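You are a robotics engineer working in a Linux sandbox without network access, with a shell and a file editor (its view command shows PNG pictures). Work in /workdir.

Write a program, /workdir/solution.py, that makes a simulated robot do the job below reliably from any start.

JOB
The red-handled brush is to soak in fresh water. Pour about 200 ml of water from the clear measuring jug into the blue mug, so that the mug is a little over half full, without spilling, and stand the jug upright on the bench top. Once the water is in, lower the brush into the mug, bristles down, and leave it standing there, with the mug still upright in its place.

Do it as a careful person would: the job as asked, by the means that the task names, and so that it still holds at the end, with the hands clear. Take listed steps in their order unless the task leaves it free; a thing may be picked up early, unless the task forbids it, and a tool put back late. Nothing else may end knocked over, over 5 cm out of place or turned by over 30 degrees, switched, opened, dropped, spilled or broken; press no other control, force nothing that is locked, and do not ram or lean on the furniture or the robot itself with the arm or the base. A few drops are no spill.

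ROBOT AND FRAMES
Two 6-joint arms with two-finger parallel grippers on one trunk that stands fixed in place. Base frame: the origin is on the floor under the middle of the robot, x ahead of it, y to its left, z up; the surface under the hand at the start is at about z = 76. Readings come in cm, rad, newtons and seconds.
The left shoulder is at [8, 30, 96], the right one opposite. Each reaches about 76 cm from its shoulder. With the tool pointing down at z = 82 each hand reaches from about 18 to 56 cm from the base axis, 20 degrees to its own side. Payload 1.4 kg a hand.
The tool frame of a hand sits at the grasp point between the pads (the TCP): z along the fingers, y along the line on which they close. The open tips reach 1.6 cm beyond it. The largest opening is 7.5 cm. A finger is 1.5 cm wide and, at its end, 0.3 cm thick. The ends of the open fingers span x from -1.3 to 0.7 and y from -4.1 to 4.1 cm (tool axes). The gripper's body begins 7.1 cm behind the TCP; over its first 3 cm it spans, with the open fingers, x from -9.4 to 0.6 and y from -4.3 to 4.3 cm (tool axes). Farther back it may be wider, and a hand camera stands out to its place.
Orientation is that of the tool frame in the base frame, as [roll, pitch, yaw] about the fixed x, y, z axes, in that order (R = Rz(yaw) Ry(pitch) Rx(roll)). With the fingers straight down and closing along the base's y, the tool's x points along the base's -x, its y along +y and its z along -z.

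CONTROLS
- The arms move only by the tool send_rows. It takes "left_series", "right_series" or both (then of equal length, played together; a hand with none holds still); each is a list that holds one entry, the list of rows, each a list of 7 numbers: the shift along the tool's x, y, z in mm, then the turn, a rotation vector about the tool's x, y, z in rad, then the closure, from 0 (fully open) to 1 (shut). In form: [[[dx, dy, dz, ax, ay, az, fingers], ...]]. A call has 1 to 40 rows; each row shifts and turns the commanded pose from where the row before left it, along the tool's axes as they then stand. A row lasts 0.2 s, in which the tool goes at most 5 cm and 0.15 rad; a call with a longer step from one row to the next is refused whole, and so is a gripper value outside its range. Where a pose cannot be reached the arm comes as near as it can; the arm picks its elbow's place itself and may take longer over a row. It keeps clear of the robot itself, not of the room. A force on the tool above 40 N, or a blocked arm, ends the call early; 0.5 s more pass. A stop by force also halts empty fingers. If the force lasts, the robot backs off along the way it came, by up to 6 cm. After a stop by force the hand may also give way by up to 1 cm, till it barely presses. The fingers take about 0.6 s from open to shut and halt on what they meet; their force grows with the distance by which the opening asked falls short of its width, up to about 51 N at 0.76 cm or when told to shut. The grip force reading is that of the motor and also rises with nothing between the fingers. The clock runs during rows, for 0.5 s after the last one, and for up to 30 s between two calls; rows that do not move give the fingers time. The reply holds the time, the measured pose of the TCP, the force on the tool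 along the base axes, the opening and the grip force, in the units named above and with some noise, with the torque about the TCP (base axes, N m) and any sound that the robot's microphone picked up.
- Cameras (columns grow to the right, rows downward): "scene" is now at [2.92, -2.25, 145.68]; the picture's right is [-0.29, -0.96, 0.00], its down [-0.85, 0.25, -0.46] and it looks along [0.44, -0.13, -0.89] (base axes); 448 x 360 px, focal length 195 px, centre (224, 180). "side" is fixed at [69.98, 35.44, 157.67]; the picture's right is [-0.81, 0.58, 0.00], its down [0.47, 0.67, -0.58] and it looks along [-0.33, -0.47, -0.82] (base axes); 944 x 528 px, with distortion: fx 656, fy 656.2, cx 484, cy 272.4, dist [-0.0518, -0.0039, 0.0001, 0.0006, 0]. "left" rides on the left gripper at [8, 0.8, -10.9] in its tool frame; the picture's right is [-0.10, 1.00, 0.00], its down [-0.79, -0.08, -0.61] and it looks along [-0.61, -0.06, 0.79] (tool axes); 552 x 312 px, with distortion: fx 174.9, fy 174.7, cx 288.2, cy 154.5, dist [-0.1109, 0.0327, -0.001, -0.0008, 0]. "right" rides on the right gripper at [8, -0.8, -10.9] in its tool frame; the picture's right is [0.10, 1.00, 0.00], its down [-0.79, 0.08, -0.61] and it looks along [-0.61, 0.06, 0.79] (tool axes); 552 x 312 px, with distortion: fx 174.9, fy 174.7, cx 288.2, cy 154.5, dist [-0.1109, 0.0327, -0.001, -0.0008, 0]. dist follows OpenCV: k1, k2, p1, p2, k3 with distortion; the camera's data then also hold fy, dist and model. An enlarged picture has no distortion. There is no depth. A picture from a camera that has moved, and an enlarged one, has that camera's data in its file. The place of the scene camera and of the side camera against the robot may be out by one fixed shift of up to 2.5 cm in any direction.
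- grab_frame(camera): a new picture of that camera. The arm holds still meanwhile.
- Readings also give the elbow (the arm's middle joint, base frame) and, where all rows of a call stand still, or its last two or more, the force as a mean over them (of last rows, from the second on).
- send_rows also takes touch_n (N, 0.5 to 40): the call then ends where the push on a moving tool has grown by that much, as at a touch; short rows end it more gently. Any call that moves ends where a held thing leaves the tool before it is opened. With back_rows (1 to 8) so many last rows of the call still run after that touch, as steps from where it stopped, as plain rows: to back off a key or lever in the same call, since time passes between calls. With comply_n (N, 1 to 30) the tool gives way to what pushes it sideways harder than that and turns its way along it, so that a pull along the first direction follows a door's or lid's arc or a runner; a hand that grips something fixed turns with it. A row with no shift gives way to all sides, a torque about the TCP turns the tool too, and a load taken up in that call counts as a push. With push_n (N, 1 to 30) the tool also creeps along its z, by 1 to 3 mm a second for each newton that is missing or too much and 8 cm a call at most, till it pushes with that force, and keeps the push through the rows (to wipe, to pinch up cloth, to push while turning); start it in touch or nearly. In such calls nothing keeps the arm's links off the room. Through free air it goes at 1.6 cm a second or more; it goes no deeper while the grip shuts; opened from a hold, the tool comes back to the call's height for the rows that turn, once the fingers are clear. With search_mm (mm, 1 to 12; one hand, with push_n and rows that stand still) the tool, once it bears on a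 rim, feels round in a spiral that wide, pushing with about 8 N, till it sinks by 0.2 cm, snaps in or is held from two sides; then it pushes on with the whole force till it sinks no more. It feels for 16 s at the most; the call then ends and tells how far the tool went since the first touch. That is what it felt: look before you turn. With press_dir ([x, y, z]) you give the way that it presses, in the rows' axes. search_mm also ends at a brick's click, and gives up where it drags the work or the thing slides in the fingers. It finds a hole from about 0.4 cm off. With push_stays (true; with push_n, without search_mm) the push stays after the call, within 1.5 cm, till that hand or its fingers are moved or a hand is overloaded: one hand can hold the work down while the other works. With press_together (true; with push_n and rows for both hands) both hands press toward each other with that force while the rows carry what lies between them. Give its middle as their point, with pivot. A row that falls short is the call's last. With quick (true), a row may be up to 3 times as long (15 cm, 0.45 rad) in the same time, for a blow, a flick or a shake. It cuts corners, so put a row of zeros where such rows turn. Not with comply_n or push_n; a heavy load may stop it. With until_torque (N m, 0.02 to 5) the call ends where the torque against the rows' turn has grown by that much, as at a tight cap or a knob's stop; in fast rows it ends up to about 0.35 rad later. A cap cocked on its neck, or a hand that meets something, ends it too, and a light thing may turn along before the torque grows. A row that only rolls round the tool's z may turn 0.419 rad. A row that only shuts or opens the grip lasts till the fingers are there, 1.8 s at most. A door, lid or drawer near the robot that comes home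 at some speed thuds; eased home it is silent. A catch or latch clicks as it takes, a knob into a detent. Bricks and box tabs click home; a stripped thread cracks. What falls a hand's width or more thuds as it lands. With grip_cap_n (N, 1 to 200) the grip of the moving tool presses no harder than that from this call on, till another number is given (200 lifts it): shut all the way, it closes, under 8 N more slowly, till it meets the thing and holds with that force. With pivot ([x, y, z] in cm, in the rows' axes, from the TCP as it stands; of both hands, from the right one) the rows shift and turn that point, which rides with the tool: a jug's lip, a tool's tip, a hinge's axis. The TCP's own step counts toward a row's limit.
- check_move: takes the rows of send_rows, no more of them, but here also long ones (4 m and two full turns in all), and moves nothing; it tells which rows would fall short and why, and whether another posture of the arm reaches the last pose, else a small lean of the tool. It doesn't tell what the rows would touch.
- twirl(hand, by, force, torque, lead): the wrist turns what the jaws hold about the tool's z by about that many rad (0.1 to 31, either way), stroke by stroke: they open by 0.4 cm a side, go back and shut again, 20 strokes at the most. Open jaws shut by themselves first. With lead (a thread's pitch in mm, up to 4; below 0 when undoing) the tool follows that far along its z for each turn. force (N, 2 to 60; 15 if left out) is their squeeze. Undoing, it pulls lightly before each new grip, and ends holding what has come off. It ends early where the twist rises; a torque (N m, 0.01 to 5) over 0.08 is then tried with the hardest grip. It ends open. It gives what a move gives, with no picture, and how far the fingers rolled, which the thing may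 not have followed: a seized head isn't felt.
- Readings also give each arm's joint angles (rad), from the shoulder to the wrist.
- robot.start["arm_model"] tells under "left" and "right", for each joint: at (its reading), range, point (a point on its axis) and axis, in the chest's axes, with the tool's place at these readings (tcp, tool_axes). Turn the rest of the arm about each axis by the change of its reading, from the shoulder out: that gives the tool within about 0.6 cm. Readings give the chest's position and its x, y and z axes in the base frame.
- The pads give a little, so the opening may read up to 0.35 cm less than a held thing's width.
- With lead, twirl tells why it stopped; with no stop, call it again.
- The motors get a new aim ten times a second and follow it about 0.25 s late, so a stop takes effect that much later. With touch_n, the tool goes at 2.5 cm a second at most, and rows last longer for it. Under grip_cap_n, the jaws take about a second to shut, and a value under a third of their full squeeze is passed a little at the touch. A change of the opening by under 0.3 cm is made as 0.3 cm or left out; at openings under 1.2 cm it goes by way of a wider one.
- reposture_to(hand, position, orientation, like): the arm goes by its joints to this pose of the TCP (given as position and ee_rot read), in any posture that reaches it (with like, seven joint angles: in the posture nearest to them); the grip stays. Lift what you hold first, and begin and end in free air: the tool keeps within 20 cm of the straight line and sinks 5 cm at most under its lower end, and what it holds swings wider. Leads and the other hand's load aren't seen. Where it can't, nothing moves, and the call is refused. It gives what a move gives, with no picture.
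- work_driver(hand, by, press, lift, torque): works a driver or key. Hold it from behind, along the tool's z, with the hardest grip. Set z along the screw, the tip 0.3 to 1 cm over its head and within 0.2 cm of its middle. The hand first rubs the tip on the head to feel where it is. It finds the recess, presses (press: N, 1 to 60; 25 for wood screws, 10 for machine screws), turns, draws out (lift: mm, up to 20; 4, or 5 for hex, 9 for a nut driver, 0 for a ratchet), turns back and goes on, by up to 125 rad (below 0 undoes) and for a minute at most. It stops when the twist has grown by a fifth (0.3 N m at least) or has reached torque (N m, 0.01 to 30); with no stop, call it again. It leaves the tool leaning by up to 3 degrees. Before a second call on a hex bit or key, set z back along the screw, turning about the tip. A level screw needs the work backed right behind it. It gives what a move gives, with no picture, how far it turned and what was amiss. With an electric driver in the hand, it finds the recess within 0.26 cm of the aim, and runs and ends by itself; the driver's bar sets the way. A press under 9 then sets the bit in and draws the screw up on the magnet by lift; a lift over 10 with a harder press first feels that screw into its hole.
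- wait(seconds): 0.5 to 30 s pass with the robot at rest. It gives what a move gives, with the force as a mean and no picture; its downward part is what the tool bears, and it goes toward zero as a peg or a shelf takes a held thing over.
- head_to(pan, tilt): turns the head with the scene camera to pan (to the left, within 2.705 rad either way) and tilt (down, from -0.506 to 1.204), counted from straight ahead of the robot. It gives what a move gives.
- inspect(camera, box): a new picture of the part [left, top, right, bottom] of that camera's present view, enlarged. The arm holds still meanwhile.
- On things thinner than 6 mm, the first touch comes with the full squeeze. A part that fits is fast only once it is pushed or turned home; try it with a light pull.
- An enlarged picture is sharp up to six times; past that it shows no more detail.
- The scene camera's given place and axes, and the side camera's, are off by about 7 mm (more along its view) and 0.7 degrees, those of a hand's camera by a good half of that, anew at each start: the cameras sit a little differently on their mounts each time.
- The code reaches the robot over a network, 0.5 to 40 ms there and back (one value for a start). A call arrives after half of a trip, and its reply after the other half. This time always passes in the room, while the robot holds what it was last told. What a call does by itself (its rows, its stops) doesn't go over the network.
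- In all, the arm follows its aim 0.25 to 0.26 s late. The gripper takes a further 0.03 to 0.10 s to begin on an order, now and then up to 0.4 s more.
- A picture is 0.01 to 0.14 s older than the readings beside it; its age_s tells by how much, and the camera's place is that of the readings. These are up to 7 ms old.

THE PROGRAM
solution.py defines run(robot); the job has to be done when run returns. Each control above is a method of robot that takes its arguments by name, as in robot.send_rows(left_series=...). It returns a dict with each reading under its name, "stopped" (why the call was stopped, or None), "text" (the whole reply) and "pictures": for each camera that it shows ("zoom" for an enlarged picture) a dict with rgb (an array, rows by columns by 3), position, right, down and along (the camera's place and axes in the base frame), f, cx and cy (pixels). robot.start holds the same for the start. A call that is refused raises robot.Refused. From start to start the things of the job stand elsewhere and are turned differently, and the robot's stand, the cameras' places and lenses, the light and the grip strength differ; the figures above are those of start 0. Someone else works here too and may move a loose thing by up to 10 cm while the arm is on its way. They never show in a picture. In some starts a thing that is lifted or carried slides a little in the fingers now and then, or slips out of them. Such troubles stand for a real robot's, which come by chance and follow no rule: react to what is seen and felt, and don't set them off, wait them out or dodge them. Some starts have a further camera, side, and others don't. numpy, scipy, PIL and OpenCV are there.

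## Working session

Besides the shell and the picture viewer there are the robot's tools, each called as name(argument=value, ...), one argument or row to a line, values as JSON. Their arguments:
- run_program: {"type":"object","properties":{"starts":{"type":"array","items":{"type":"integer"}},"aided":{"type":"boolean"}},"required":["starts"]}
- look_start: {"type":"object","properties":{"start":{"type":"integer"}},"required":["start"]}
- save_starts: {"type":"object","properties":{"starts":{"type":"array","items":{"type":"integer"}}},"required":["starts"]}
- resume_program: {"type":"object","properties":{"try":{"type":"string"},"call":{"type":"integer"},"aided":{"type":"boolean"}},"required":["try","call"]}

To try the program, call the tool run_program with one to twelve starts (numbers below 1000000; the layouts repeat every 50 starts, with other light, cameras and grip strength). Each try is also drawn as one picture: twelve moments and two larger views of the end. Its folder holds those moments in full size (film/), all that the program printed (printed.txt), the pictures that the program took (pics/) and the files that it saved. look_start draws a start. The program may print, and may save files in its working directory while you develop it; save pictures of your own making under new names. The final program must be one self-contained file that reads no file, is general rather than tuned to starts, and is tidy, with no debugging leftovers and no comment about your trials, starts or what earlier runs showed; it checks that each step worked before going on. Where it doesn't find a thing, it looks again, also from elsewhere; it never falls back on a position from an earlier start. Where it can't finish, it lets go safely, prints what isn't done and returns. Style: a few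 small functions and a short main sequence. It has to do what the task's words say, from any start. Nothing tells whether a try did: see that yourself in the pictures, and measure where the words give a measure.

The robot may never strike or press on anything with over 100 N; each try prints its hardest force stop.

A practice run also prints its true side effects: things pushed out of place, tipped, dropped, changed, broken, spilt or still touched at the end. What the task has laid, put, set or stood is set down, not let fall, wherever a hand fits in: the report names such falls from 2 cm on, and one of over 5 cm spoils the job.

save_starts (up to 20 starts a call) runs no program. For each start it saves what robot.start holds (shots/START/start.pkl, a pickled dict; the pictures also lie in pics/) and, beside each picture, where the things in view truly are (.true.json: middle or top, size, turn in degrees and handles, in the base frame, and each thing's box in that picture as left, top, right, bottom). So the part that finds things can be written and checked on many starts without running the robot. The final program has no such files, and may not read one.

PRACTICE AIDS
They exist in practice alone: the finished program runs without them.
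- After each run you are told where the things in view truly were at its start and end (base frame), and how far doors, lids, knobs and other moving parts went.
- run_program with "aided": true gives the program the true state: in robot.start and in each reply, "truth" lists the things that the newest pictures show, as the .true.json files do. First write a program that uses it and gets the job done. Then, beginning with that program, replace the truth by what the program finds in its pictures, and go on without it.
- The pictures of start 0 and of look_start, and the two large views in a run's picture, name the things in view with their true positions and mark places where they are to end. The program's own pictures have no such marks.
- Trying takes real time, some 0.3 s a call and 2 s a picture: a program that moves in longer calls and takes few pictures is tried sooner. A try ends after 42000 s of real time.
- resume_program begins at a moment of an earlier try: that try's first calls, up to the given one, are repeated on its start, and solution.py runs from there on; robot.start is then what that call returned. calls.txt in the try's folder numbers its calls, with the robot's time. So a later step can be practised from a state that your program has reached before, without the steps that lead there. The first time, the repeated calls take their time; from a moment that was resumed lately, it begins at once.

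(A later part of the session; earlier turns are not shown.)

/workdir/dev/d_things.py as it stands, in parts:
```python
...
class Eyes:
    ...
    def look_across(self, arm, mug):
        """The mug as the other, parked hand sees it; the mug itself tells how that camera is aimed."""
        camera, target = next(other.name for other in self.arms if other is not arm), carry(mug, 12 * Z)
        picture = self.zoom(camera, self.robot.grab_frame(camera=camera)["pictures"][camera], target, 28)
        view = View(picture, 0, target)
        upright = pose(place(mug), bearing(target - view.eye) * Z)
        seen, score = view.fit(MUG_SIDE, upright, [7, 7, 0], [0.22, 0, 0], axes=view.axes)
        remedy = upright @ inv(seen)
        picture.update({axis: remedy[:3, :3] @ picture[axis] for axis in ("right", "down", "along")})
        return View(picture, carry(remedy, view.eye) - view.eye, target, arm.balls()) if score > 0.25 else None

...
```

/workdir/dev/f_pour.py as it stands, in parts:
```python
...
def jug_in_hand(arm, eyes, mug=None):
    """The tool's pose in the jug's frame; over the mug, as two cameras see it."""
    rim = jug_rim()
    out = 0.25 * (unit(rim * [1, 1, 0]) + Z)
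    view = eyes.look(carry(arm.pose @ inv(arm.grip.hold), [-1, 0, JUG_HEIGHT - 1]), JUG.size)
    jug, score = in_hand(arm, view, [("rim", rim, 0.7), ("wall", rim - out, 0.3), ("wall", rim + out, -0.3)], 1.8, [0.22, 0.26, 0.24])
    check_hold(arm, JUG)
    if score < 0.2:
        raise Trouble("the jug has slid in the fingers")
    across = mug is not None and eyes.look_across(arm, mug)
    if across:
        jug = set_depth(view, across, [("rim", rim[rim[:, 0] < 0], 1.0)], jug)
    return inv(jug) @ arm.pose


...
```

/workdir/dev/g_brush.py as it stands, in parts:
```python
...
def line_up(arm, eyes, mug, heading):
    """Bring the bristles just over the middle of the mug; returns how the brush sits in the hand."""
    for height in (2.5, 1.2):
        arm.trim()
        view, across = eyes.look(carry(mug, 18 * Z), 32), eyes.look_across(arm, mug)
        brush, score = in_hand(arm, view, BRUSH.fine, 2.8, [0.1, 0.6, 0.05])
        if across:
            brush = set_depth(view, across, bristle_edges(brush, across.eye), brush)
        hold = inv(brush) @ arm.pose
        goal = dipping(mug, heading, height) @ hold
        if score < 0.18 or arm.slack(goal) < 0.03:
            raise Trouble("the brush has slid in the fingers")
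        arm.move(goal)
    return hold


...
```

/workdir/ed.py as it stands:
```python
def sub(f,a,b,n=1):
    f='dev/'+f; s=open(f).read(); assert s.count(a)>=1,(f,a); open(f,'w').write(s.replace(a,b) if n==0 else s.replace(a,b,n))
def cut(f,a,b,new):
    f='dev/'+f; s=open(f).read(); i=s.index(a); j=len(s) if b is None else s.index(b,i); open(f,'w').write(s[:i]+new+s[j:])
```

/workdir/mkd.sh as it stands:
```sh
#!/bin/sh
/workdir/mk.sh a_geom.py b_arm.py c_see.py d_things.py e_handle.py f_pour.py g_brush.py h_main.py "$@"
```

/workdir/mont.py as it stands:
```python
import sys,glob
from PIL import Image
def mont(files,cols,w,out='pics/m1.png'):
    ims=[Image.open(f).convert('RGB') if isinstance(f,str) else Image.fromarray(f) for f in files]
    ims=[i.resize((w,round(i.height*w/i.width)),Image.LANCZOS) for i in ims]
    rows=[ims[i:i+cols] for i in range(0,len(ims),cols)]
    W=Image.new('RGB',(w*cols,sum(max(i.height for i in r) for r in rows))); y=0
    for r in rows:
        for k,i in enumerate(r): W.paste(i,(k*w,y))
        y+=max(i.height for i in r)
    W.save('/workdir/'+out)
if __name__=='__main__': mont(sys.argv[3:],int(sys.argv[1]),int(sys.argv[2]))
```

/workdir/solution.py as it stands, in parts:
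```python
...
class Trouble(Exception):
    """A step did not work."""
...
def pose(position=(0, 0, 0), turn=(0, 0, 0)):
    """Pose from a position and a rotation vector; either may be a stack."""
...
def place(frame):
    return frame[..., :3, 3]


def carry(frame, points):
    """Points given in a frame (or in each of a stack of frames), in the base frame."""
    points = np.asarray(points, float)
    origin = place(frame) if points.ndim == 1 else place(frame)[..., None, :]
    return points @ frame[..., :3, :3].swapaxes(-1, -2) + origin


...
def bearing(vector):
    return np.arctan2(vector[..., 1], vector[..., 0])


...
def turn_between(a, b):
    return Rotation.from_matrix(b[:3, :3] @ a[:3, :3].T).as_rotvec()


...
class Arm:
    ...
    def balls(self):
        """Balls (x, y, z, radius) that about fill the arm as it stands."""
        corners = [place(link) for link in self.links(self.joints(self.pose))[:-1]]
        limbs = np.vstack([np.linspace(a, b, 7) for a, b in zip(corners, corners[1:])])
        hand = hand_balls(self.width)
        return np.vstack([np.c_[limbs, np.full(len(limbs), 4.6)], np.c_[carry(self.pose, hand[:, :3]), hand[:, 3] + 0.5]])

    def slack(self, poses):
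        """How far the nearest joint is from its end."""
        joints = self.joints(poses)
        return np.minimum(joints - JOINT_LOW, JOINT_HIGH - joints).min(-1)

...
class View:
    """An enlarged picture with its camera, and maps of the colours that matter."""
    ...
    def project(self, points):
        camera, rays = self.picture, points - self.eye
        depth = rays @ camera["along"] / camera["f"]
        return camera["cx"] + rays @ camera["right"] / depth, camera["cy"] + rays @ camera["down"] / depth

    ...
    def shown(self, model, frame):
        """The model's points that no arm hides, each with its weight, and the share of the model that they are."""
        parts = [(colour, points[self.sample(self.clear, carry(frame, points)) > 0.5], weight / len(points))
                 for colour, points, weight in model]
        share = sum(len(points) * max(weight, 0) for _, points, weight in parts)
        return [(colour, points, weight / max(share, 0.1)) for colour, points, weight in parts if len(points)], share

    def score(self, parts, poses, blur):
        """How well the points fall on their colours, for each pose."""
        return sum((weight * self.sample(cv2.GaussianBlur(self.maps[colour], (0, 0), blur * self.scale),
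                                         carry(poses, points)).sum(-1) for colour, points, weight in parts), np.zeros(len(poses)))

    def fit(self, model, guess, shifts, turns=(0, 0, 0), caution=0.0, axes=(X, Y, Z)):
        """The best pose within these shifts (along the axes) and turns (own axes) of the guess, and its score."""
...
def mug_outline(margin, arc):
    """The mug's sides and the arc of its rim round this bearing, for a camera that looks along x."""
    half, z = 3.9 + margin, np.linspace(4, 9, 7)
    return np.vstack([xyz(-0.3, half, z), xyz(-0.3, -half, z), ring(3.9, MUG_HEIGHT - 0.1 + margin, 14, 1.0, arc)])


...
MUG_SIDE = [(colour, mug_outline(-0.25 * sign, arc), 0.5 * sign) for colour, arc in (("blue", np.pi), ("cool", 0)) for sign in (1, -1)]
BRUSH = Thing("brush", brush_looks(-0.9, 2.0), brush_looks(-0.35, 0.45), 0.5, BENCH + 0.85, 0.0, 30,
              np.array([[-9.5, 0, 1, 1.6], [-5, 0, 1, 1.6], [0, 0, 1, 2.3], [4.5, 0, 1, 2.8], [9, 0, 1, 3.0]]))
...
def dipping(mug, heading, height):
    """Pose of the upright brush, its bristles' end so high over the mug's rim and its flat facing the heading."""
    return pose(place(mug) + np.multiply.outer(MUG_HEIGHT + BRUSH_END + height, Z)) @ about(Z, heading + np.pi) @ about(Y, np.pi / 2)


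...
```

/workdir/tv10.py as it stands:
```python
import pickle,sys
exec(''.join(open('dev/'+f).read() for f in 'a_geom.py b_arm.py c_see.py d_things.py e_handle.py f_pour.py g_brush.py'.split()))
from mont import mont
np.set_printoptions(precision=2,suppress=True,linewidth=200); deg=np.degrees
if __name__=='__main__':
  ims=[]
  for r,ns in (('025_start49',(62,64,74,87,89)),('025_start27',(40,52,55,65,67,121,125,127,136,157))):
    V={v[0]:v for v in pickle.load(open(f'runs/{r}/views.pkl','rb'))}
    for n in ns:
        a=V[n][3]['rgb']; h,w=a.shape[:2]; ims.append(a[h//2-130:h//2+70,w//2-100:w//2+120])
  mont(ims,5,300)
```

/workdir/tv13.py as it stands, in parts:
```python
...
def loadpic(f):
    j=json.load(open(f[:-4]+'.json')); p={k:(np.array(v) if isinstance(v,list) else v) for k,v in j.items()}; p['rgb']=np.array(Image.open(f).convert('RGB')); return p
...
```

```bash
cd /workdir; python - <<'E'
import glob
from mont import mont
from PIL import Image, ImageDraw
import numpy as np
ims=[]
for s,ns in ((216,(185,187,190,192,263,265,268,270,277,279,282,284)),(242,(220,222,285,287))):
  for n in ns:
    i=Image.open(glob.glob(f'runs/034_start{s}/pics/{n}_*.png')[0]).convert('RGB'); w,h=i.size; i=i.crop((w//2-h//2,0,w//2+h//2,h)); ImageDraw.Draw(i).text((5,5),f'{s} {n}',fill='white',font_size=24); ims.append(np.array(i))
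mont(ims,4,370)
E
sed -n '150,178p;232,256p' runs/034_start216/calls.txt | tr '\n' ';'
```

```text
150 164.0 s inspect;151 166.3 s send_rows;152 167.7 s send_rows;153 170.1 s send_rows;154 171.0 s send_rows;155 173.0 s send_rows;156 179.6 s send_rows;157 179.6 s inspect;158 183.3 s send_rows;159 184.2 s send_rows;160 184.3 s inspect;161 184.4 s grab_frame;162 184.4 s inspect;163 186.1 s send_rows;164 187.0 s send_rows;165 187.0 s inspect;166 187.2 s grab_frame;167 187.2 s inspect;168 188.9 s send_rows;169 189.6 s reposture_to;170 194.9 s send_rows;171 200.2 s send_rows;172 201.2 s send_rows;173 203.5 s send_rows;174 205.5 s send_rows;175 206.8 s send_rows;176 209.0 s send_rows;177 211.2 s send_rows;178 218.7 s send_rows;232 291.6 s inspect;233 293.2 s send_rows;234 294.1 s send_rows;235 294.2 s inspect;236 294.3 s grab_frame;237 294.4 s inspect;238 296.0 s send_rows;239 297.2 s send_rows;240 299.5 s send_rows;241 301.3 s send_rows;242 302.2 s send_rows;243 302.3 s inspect;244 302.4 s grab_frame;245 302.4 s inspect;246 304.3 s send_rows;247 305.3 s send_rows;248 305.3 s inspect;249 305.4 s grab_frame;250 305.4 s inspect;251 307.7 s send_rows;252 308.9 s send_rows;253 311.2 s send_rows;254 315.8 s send_rows;255 316.7 s send_rows;256 318.9 s send_rows;
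```

View /workdir/pics/m1.png

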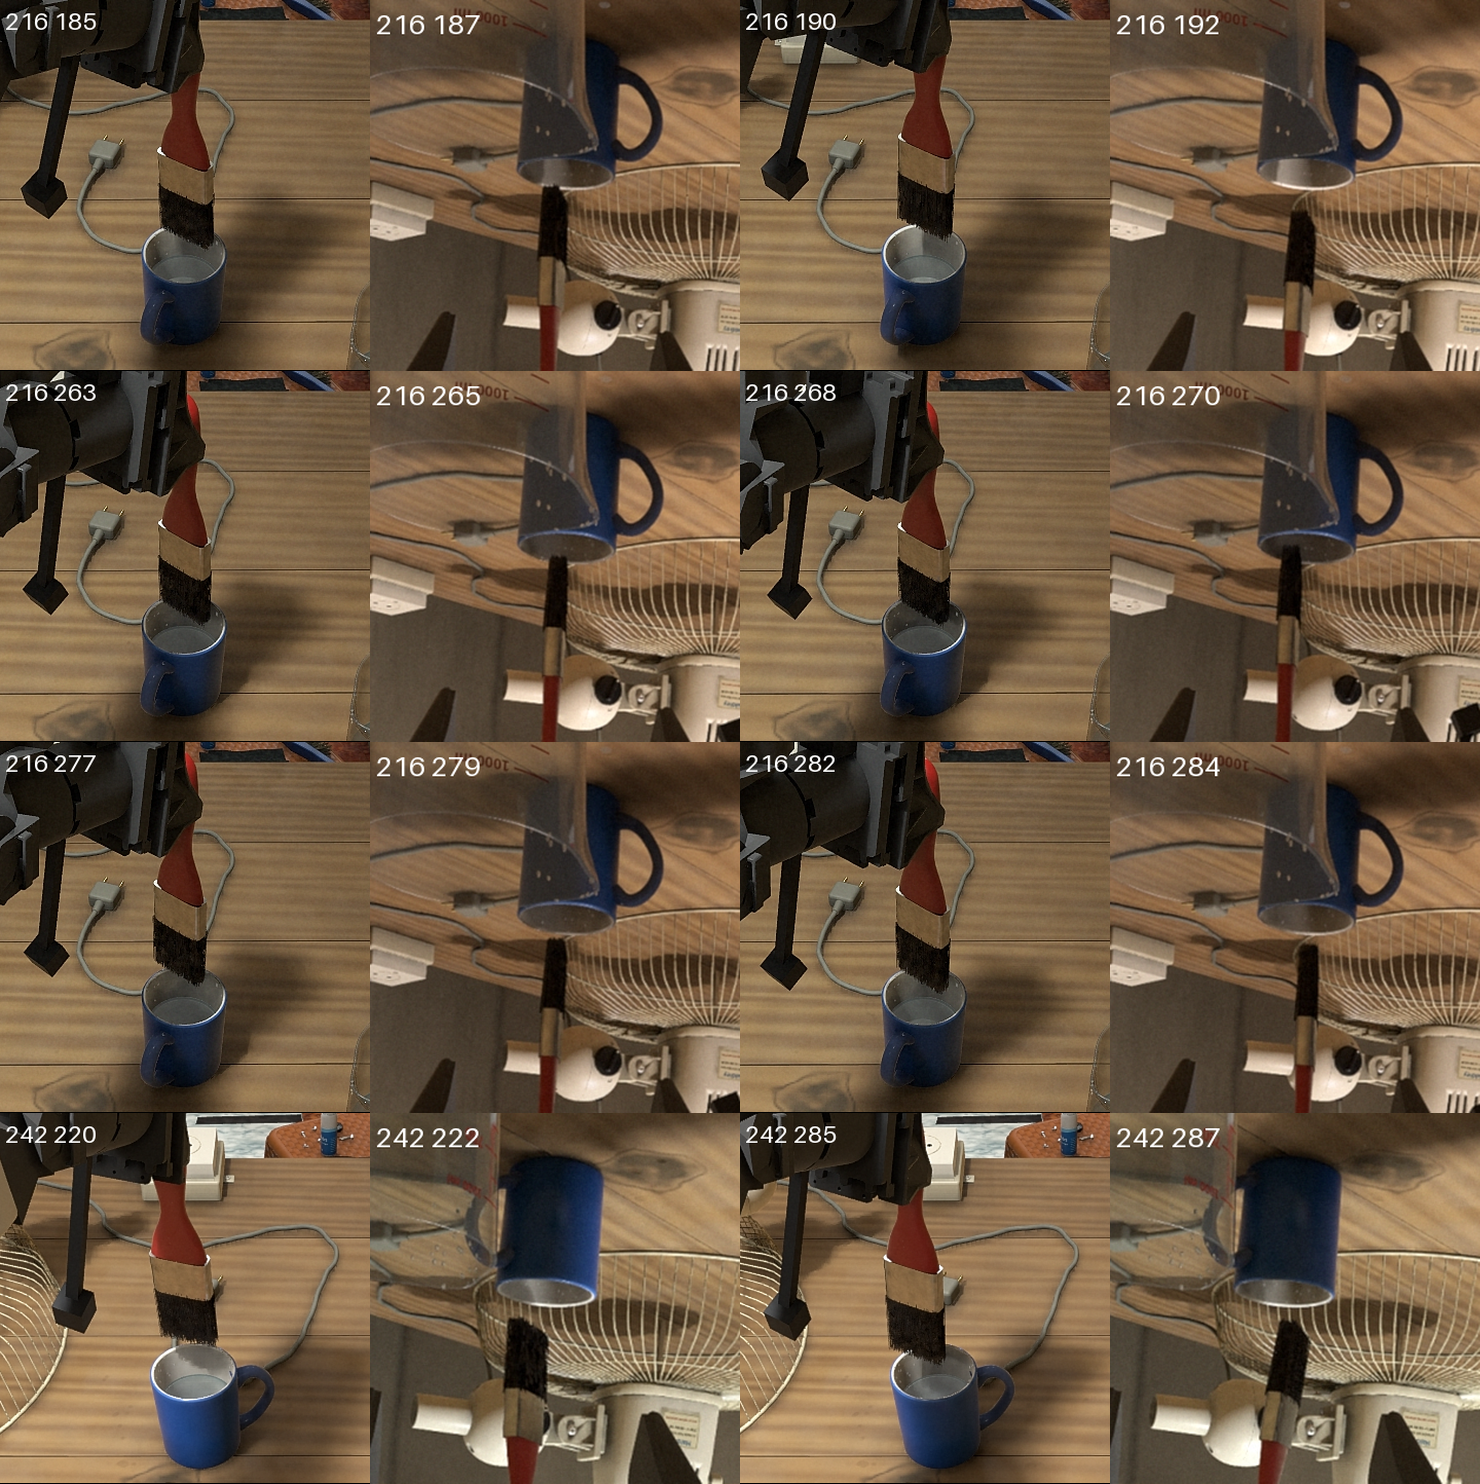

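```bash
cd /workdir; ./mkd.sh z_debug.py
```

```text
(no output)
```

run_program(
  starts=[216,242],
  aided=true,
)

```text
start 216: the program ran to its end; ended at 183 s after 163 calls; force stops 0; side effects: none; picture: runs/035_start216/film.png
truly, at the start (base frame, cm): measuring jug middle [51.6, -22.8, 83.2], turned -76.0 degrees; mug middle [62.9, -1.4, 80.7], turned 151.0 degrees; wooden bench top top [73.0, 25.0, 76.0], turned -90.0 degrees; dusting brush middle [39.6, 9.2, 76.8], turned -79.0 degrees; insulating tape middle [59.0, -45.0, 76.9], turned -90.0 degrees; right bench drawer middle [50.4, -11.0, 63.6], slid to 0.0 (shut 0.0, open 34.0); left bench drawer middle [50.4, 61.0, 63.6], slid to 0.0 (shut 0.0, open 34.0); swing knob middle [76.5, 51.5, 95.5], slid to 0.0 (shut 0.0, open 0.8); white fan head middle [80.5, 44.0, 92.0], turned -152.0 degrees; white guard nut middle [80.5, 44.0, 84.6], turned -152.0 degrees; rear fan guard middle [80.5, 44.0, 80.9], turned -152.0 degrees; motor shaft middle [80.5, 44.0, 80.6], turned to 0.0 degrees (shut 0.0, open 360.0); black speed dial middle [84.0, 26.5, 91.8], turned to 0.0 degrees (shut 0.0, open 135.0)
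truly, at the end (base frame, cm): measuring jug middle [52.2, -23.1, 83.2], turned -73.0 degrees; mug middle [62.9, -1.4, 80.7], turned 151.0 degrees; wooden bench top top [73.0, 25.0, 76.0], turned -90.0 degrees; dusting brush middle [64.5, -2.2, 87.7], turned -36.0 degrees; insulating tape middle [59.0, -45.0, 76.9], turned -90.0 degrees
truly, parts that move: right bench drawer slides from 0 (shut) to 340 (open) mm: 0 at the start, 0 to 0 on the way, 0 at the end; left bench drawer slides from 0 (shut) to 340 (open) mm: 0 at the start, 0 to 0 on the way, 0 at the end; swing knob slides from 0 (shut) to 8 (open) mm: 0 at the start, 0 to 0 on the way, 0 at the end; motor shaft turns from 0 (shut) to 360 (open) degrees: 0 at the start, 0 to 0 on the way, 0 at the end; black speed dial turns from 0 (shut) to 135 (open) degrees: 0 at the start, 0 to 0 on the way, 0 at the end; neck bracket turns from 0 (shut) to 35 (open) degrees: -0 at the start, -0 to -0 on the way, -0 at the end
The mug holds about 216 ml and the jug stands on the bench.
The brush stands in the mug.

start 242: the program ran to its end; ended at 214 s after 181 calls; force stops 0; side effects: none; picture: runs/035_start242/film.png
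truly, at the start (base frame, cm): measuring jug middle [60.4, -18.9, 83.2], turned 141.0 degrees; mug middle [71.2, 8.4, 80.7], turned -74.0 degrees; wooden bench top top [78.0, 30.0, 76.0], turned -90.0 degrees; dusting brush middle [57.1, 5.1, 76.8], turned -84.0 degrees; insulating tape middle [64.0, -40.0, 76.9], turned -90.0 degrees; right bench drawer middle [55.4, -6.0, 63.6], slid to 0.0 (shut 0.0, open 34.0)
truly, at the end (base frame, cm): measuring jug middle [59.6, -14.6, 83.2], turned -96.0 degrees; mug middle [71.2, 8.4, 80.7], turned -74.0 degrees; wooden bench top top [78.0, 30.0, 76.0], turned -90.0 degrees; dusting brush middle [71.4, 10.2, 87.7], turned -16.0 degrees; insulating tape middle [64.0, -40.0, 76.9], turned -90.0 degrees
truly, parts that move: right bench drawer slides from 0 (shut) to 340 (open) mm: 0 at the start, 0 to 0 on the way, 0 at the end; black speed dial turns from 0 (shut) to 135 (open) degrees: 0 at the start, 0 to 0 on the way, 0 at the end; tilt ratchet turns from 0 (shut) to 20 (open) degrees: -0 at the start, -0 to -0 on the way, -0 at the end; neck bracket turns from 0 (shut) to 35 (open) degrees: -0 at the start, -0 to -0 on the way, -0 at the end
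The mug holds about 200 ml and the jug stands on the bench.
The brush stands in the mug.
```

```bash
cd /workdir; cp solution_034.py solution.py; grep -hE "inhand|across|depth|down" runs/035_start2{16,42}/log.txt | grep -vE "tilt [0-4]?[0-9] |tilt 3[0-9]$" | cut -c1-150; grep -h inhand runs/03[0235]_*/log.txt | grep -E "tilt [89][0-9]" | awk '{print $4}' | sort | head -8 | tr '\n' ' '; cat > tv25.py <<'E'
from tv13 import *
ims=[]
for s,ns,m in ((216,(185,190,263,268),(64.56,-2.32)),(242,(220,285),(70.7,10.2))):
    mug=pose([*m,76])
    for n in ns:
        p=loadpic(f'runs/034_start{s}/pics/{n}_zoom.png'); v=View(p,np.array([0,0,-1.]),carry(mug,18*Z))
        b,sc=v.fit(BRUSH.fine,dipping(mug,rad(-35),2.5),[4,4,3],[.4,.3,.2],axes=v.axes)
        q=loadpic(f'runs/034_start{s}/pics/{n+2}_zoom.png'); t=carry(mug,12*Z); w=View(q,0,t); up=pose(place(mug),bearing(t-w.eye)*Z)
        seen,s2=w.fit(MUG_SIDE,up,[7,7,0],[.22,0,0],axes=w.axes)
        print(s,n,'%.2f'%sc,[round(float(v.score(v.shown([k],b)[0],b[None],.05)[0]),2) for k in BRUSH.fine],'mug %.2f roll %.1f'%(s2,deg(turn_between(up,seen)@up[:3,0])))
        if n in(190,268,220):
            a=q['rgb'].copy()
            for u in np.transpose(w.project(carry(seen,np.vstack([mug_outline(0,0),mug_outline(0,np.pi)])))): cv2.circle(a,np.int32(u+.5),1,(255,255,0),-1)
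            ims+=[np.uint8(255*np.dstack([v.maps['red'],v.maps['dark'],0*v.grey])),a,np.uint8(255*np.dstack([0*w.grey,w.maps['cool'],w.maps['blue']]))]
mont(ims,3,480)
E
python tv25.py
```

```text
 80   82 across s0.91 [ 0.5 -0.6  3.2]
146  158 across s0.28 [0.1 0.3 1.1]
146  158 inhand s0.60 w3.00 tilt 91.6 lead 1.0 err [-0.1 -0.1 -0.4] true-est pt [ 1.   0.1 -1. ] rot [ 0. -1.  1.] tilt 91 rel [0.6 0.1 0.9]
146  158 depth s0.69 share 1.00 [ 0.3 -0.3  0.7] true-est pt [ 0.8  0.4 -1.8] rot [-0. -1.  1.] tilt 91
151  161 across s0.38 [ 1.5 -2.  -1.3]
151  161 inhand s0.68 w3.00 tilt 91.6 lead 0.2 err [ 0.1 -0.   1. ] true-est pt [ 1.2  0.3 -1.2] rot [ 0. -2. -0.] tilt 91 rel [1.5 0.3 1.8]
151  161 depth s0.94 share 1.00 [ 1.8 -0.1 -1.6] true-est pt [-0.6  0.4  0.4] rot [-0. -2. -0.] tilt 91
155  171    down err [ 0.2 -0.1  0.3] z 98.1 {'mug': [62.9, -1.4, 80.7], 'dusting brush': [64.7, -2.3, 87.8]}
103  118 across s0.74 [-1.  -0.3 -2.2]
164  191 across s0.72 [-0.9  0.2 -1.7]
164  191 inhand s0.77 w2.99 tilt 90.0 lead 0.4 err [ 0.1 -0.1 -0. ] true-est pt [-0.1  0.  -0.2] rot [ 0. -1. -0.] tilt 89 rel [0.4 0.2 2. ]
164  191 depth s0.69 share 1.00 [ 0.1  0.1 -0.2] true-est pt [-0.2 -0.   0. ] rot [-0. -1. -0.] tilt 89
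169  194 across s0.72 [-0.9  0.3 -1.7]
169  194 inhand s0.72 w2.99 tilt 89.0 lead 1.7 err [ 0.1  0.1 -0.3] true-est pt [ 0.1  0.3 -0.5] rot [ 0. -1. -2.] tilt 89 rel [0.  0.8 2. ]
169  194 depth s0.62 share 1.00 [ 0.3  0.1 -0.3] true-est pt [-0.1  0.3 -0.2] rot [ 0. -1. -2.] tilt 89
173  203    down err [0.2 0.  0.8] z 96.9 {'mug': [71.2, 8.4, 80.7], 'dusting brush': [71.3, 10.0, 87.7]}
s0.31 s0.46 s0.46 s0.47 s0.47 s0.48 s0.48 s0.49 216 185 0.46 [0.53, -1.05, 0.79, -0.94] mug 0.39 roll -4.2
216 190 0.45 [0.55, -1.69, 0.72, -0.62] mug 0.44 roll -2.6
216 263 0.43 [0.34, -0.0, 0.9, -1.33] mug 0.32 roll 3.2
216 268 0.42 [0.33, -0.0, 0.91, -1.48] mug 0.31 roll 3.3
242 220 0.48 [0.42, -0.06, 0.65, -0.27] mug 0.82 roll 1.3
242 285 0.45 [0.39, -0.05, 0.72, -0.68] mug 0.69 roll 1.0
```

View /workdir/pics/m1.png

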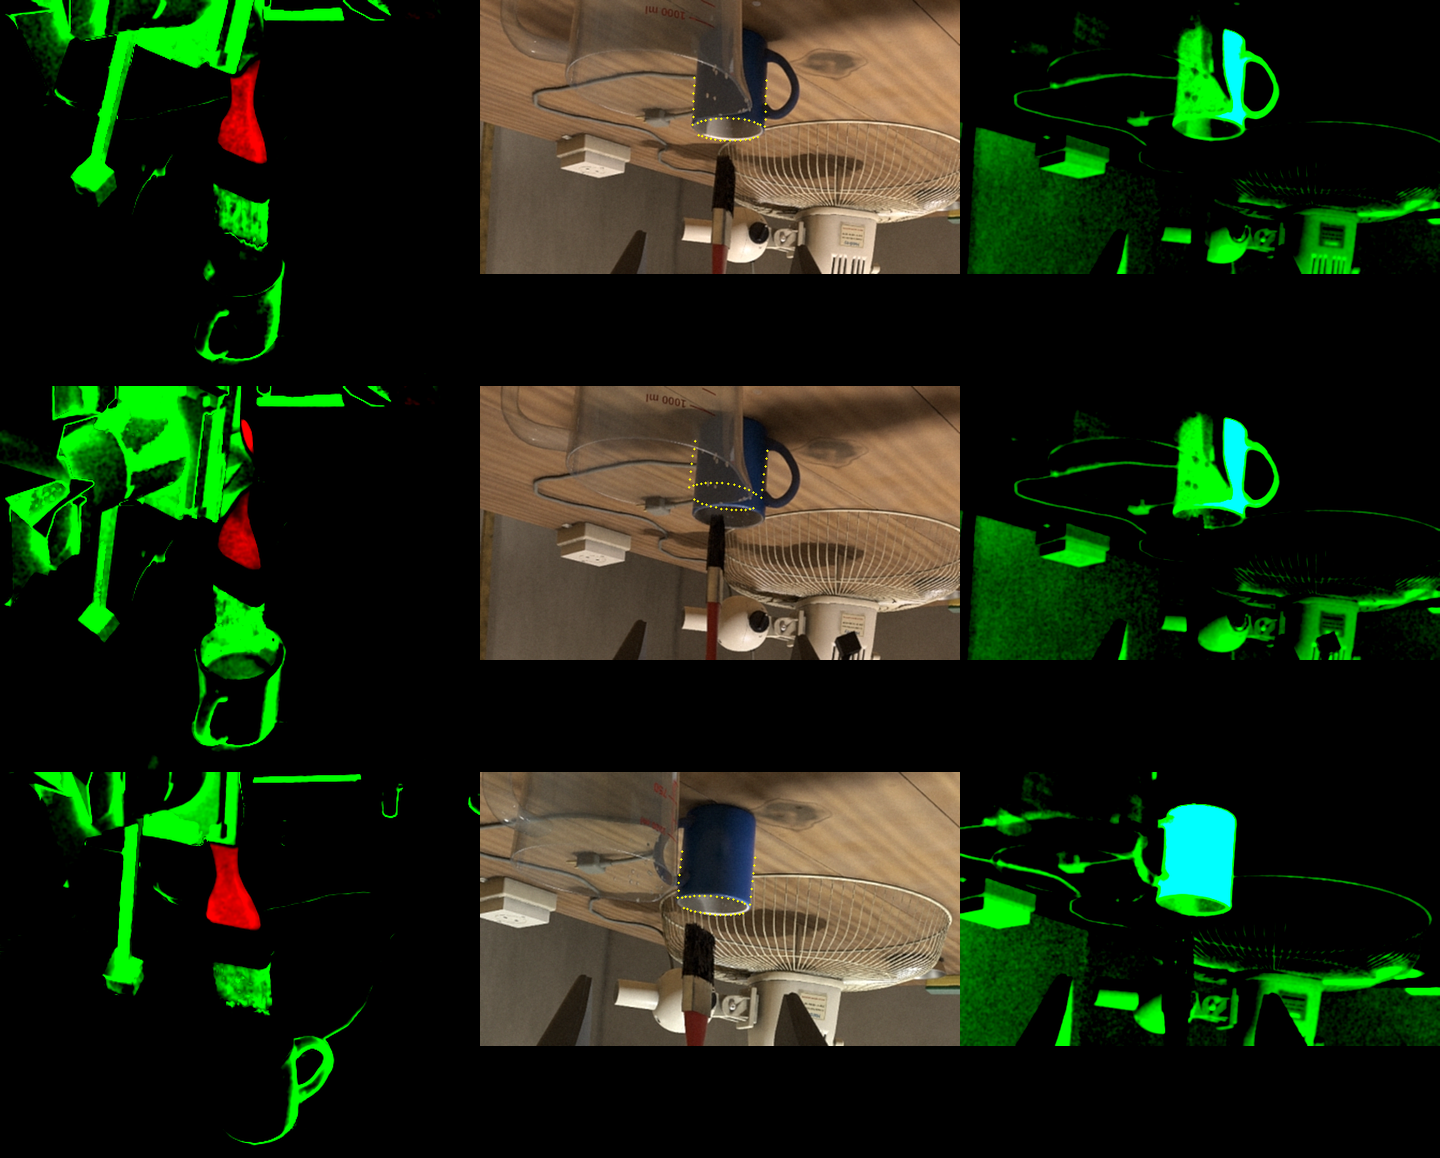

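```bash
cd /workdir; cat > p12.py <<'E'
from ed import *
sub('d_things.py','arm.balls()) if score > 0.25 else None','arm.balls()) if score > 0.35 else None')
sub('g_brush.py','''        if across:
            brush = set_depth''','''        if score < 0.18:
            raise Trouble("the brush is not to be seen in the fingers")
        if across:
            brush = set_depth''')
sub('g_brush.py','''        if score < 0.18 or arm.slack(goal) < 0.03:
            raise Trouble("the brush has slid in the fingers")
''','''        if arm.slack(goal) < 0.03:
            raise Trouble("the arm cannot bring the brush upright as it sits in the fingers")
''')
sub('f_pour.py','raise Trouble("the jug has slid in the fingers")','raise Trouble("the jug is not to be seen where the hand should hold it")')
E
python p12.py; ./mkd.sh; diff solution_034.py solution.py; python -c "import solution"
```

```text
475c475
<         return View(picture, carry(remedy, view.eye) - view.eye, target, arm.balls()) if score > 0.25 else None
---
>         return View(picture, carry(remedy, view.eye) - view.eye, target, arm.balls()) if score > 0.35 else None
836c836
<         raise Trouble("the jug has slid in the fingers")
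---
>         raise Trouble("the jug is not to be seen where the hand should hold it")
943a944,945
>         if score < 0.18:
>             raise Trouble("the brush is not to be seen in the fingers")
948,949c950,951
<         if score < 0.18 or arm.slack(goal) < 0.03:
<             raise Trouble("the brush has slid in the fingers")
---
>         if arm.slack(goal) < 0.03:
>             raise Trouble("the arm cannot bring the brush upright as it sits in the fingers")
```

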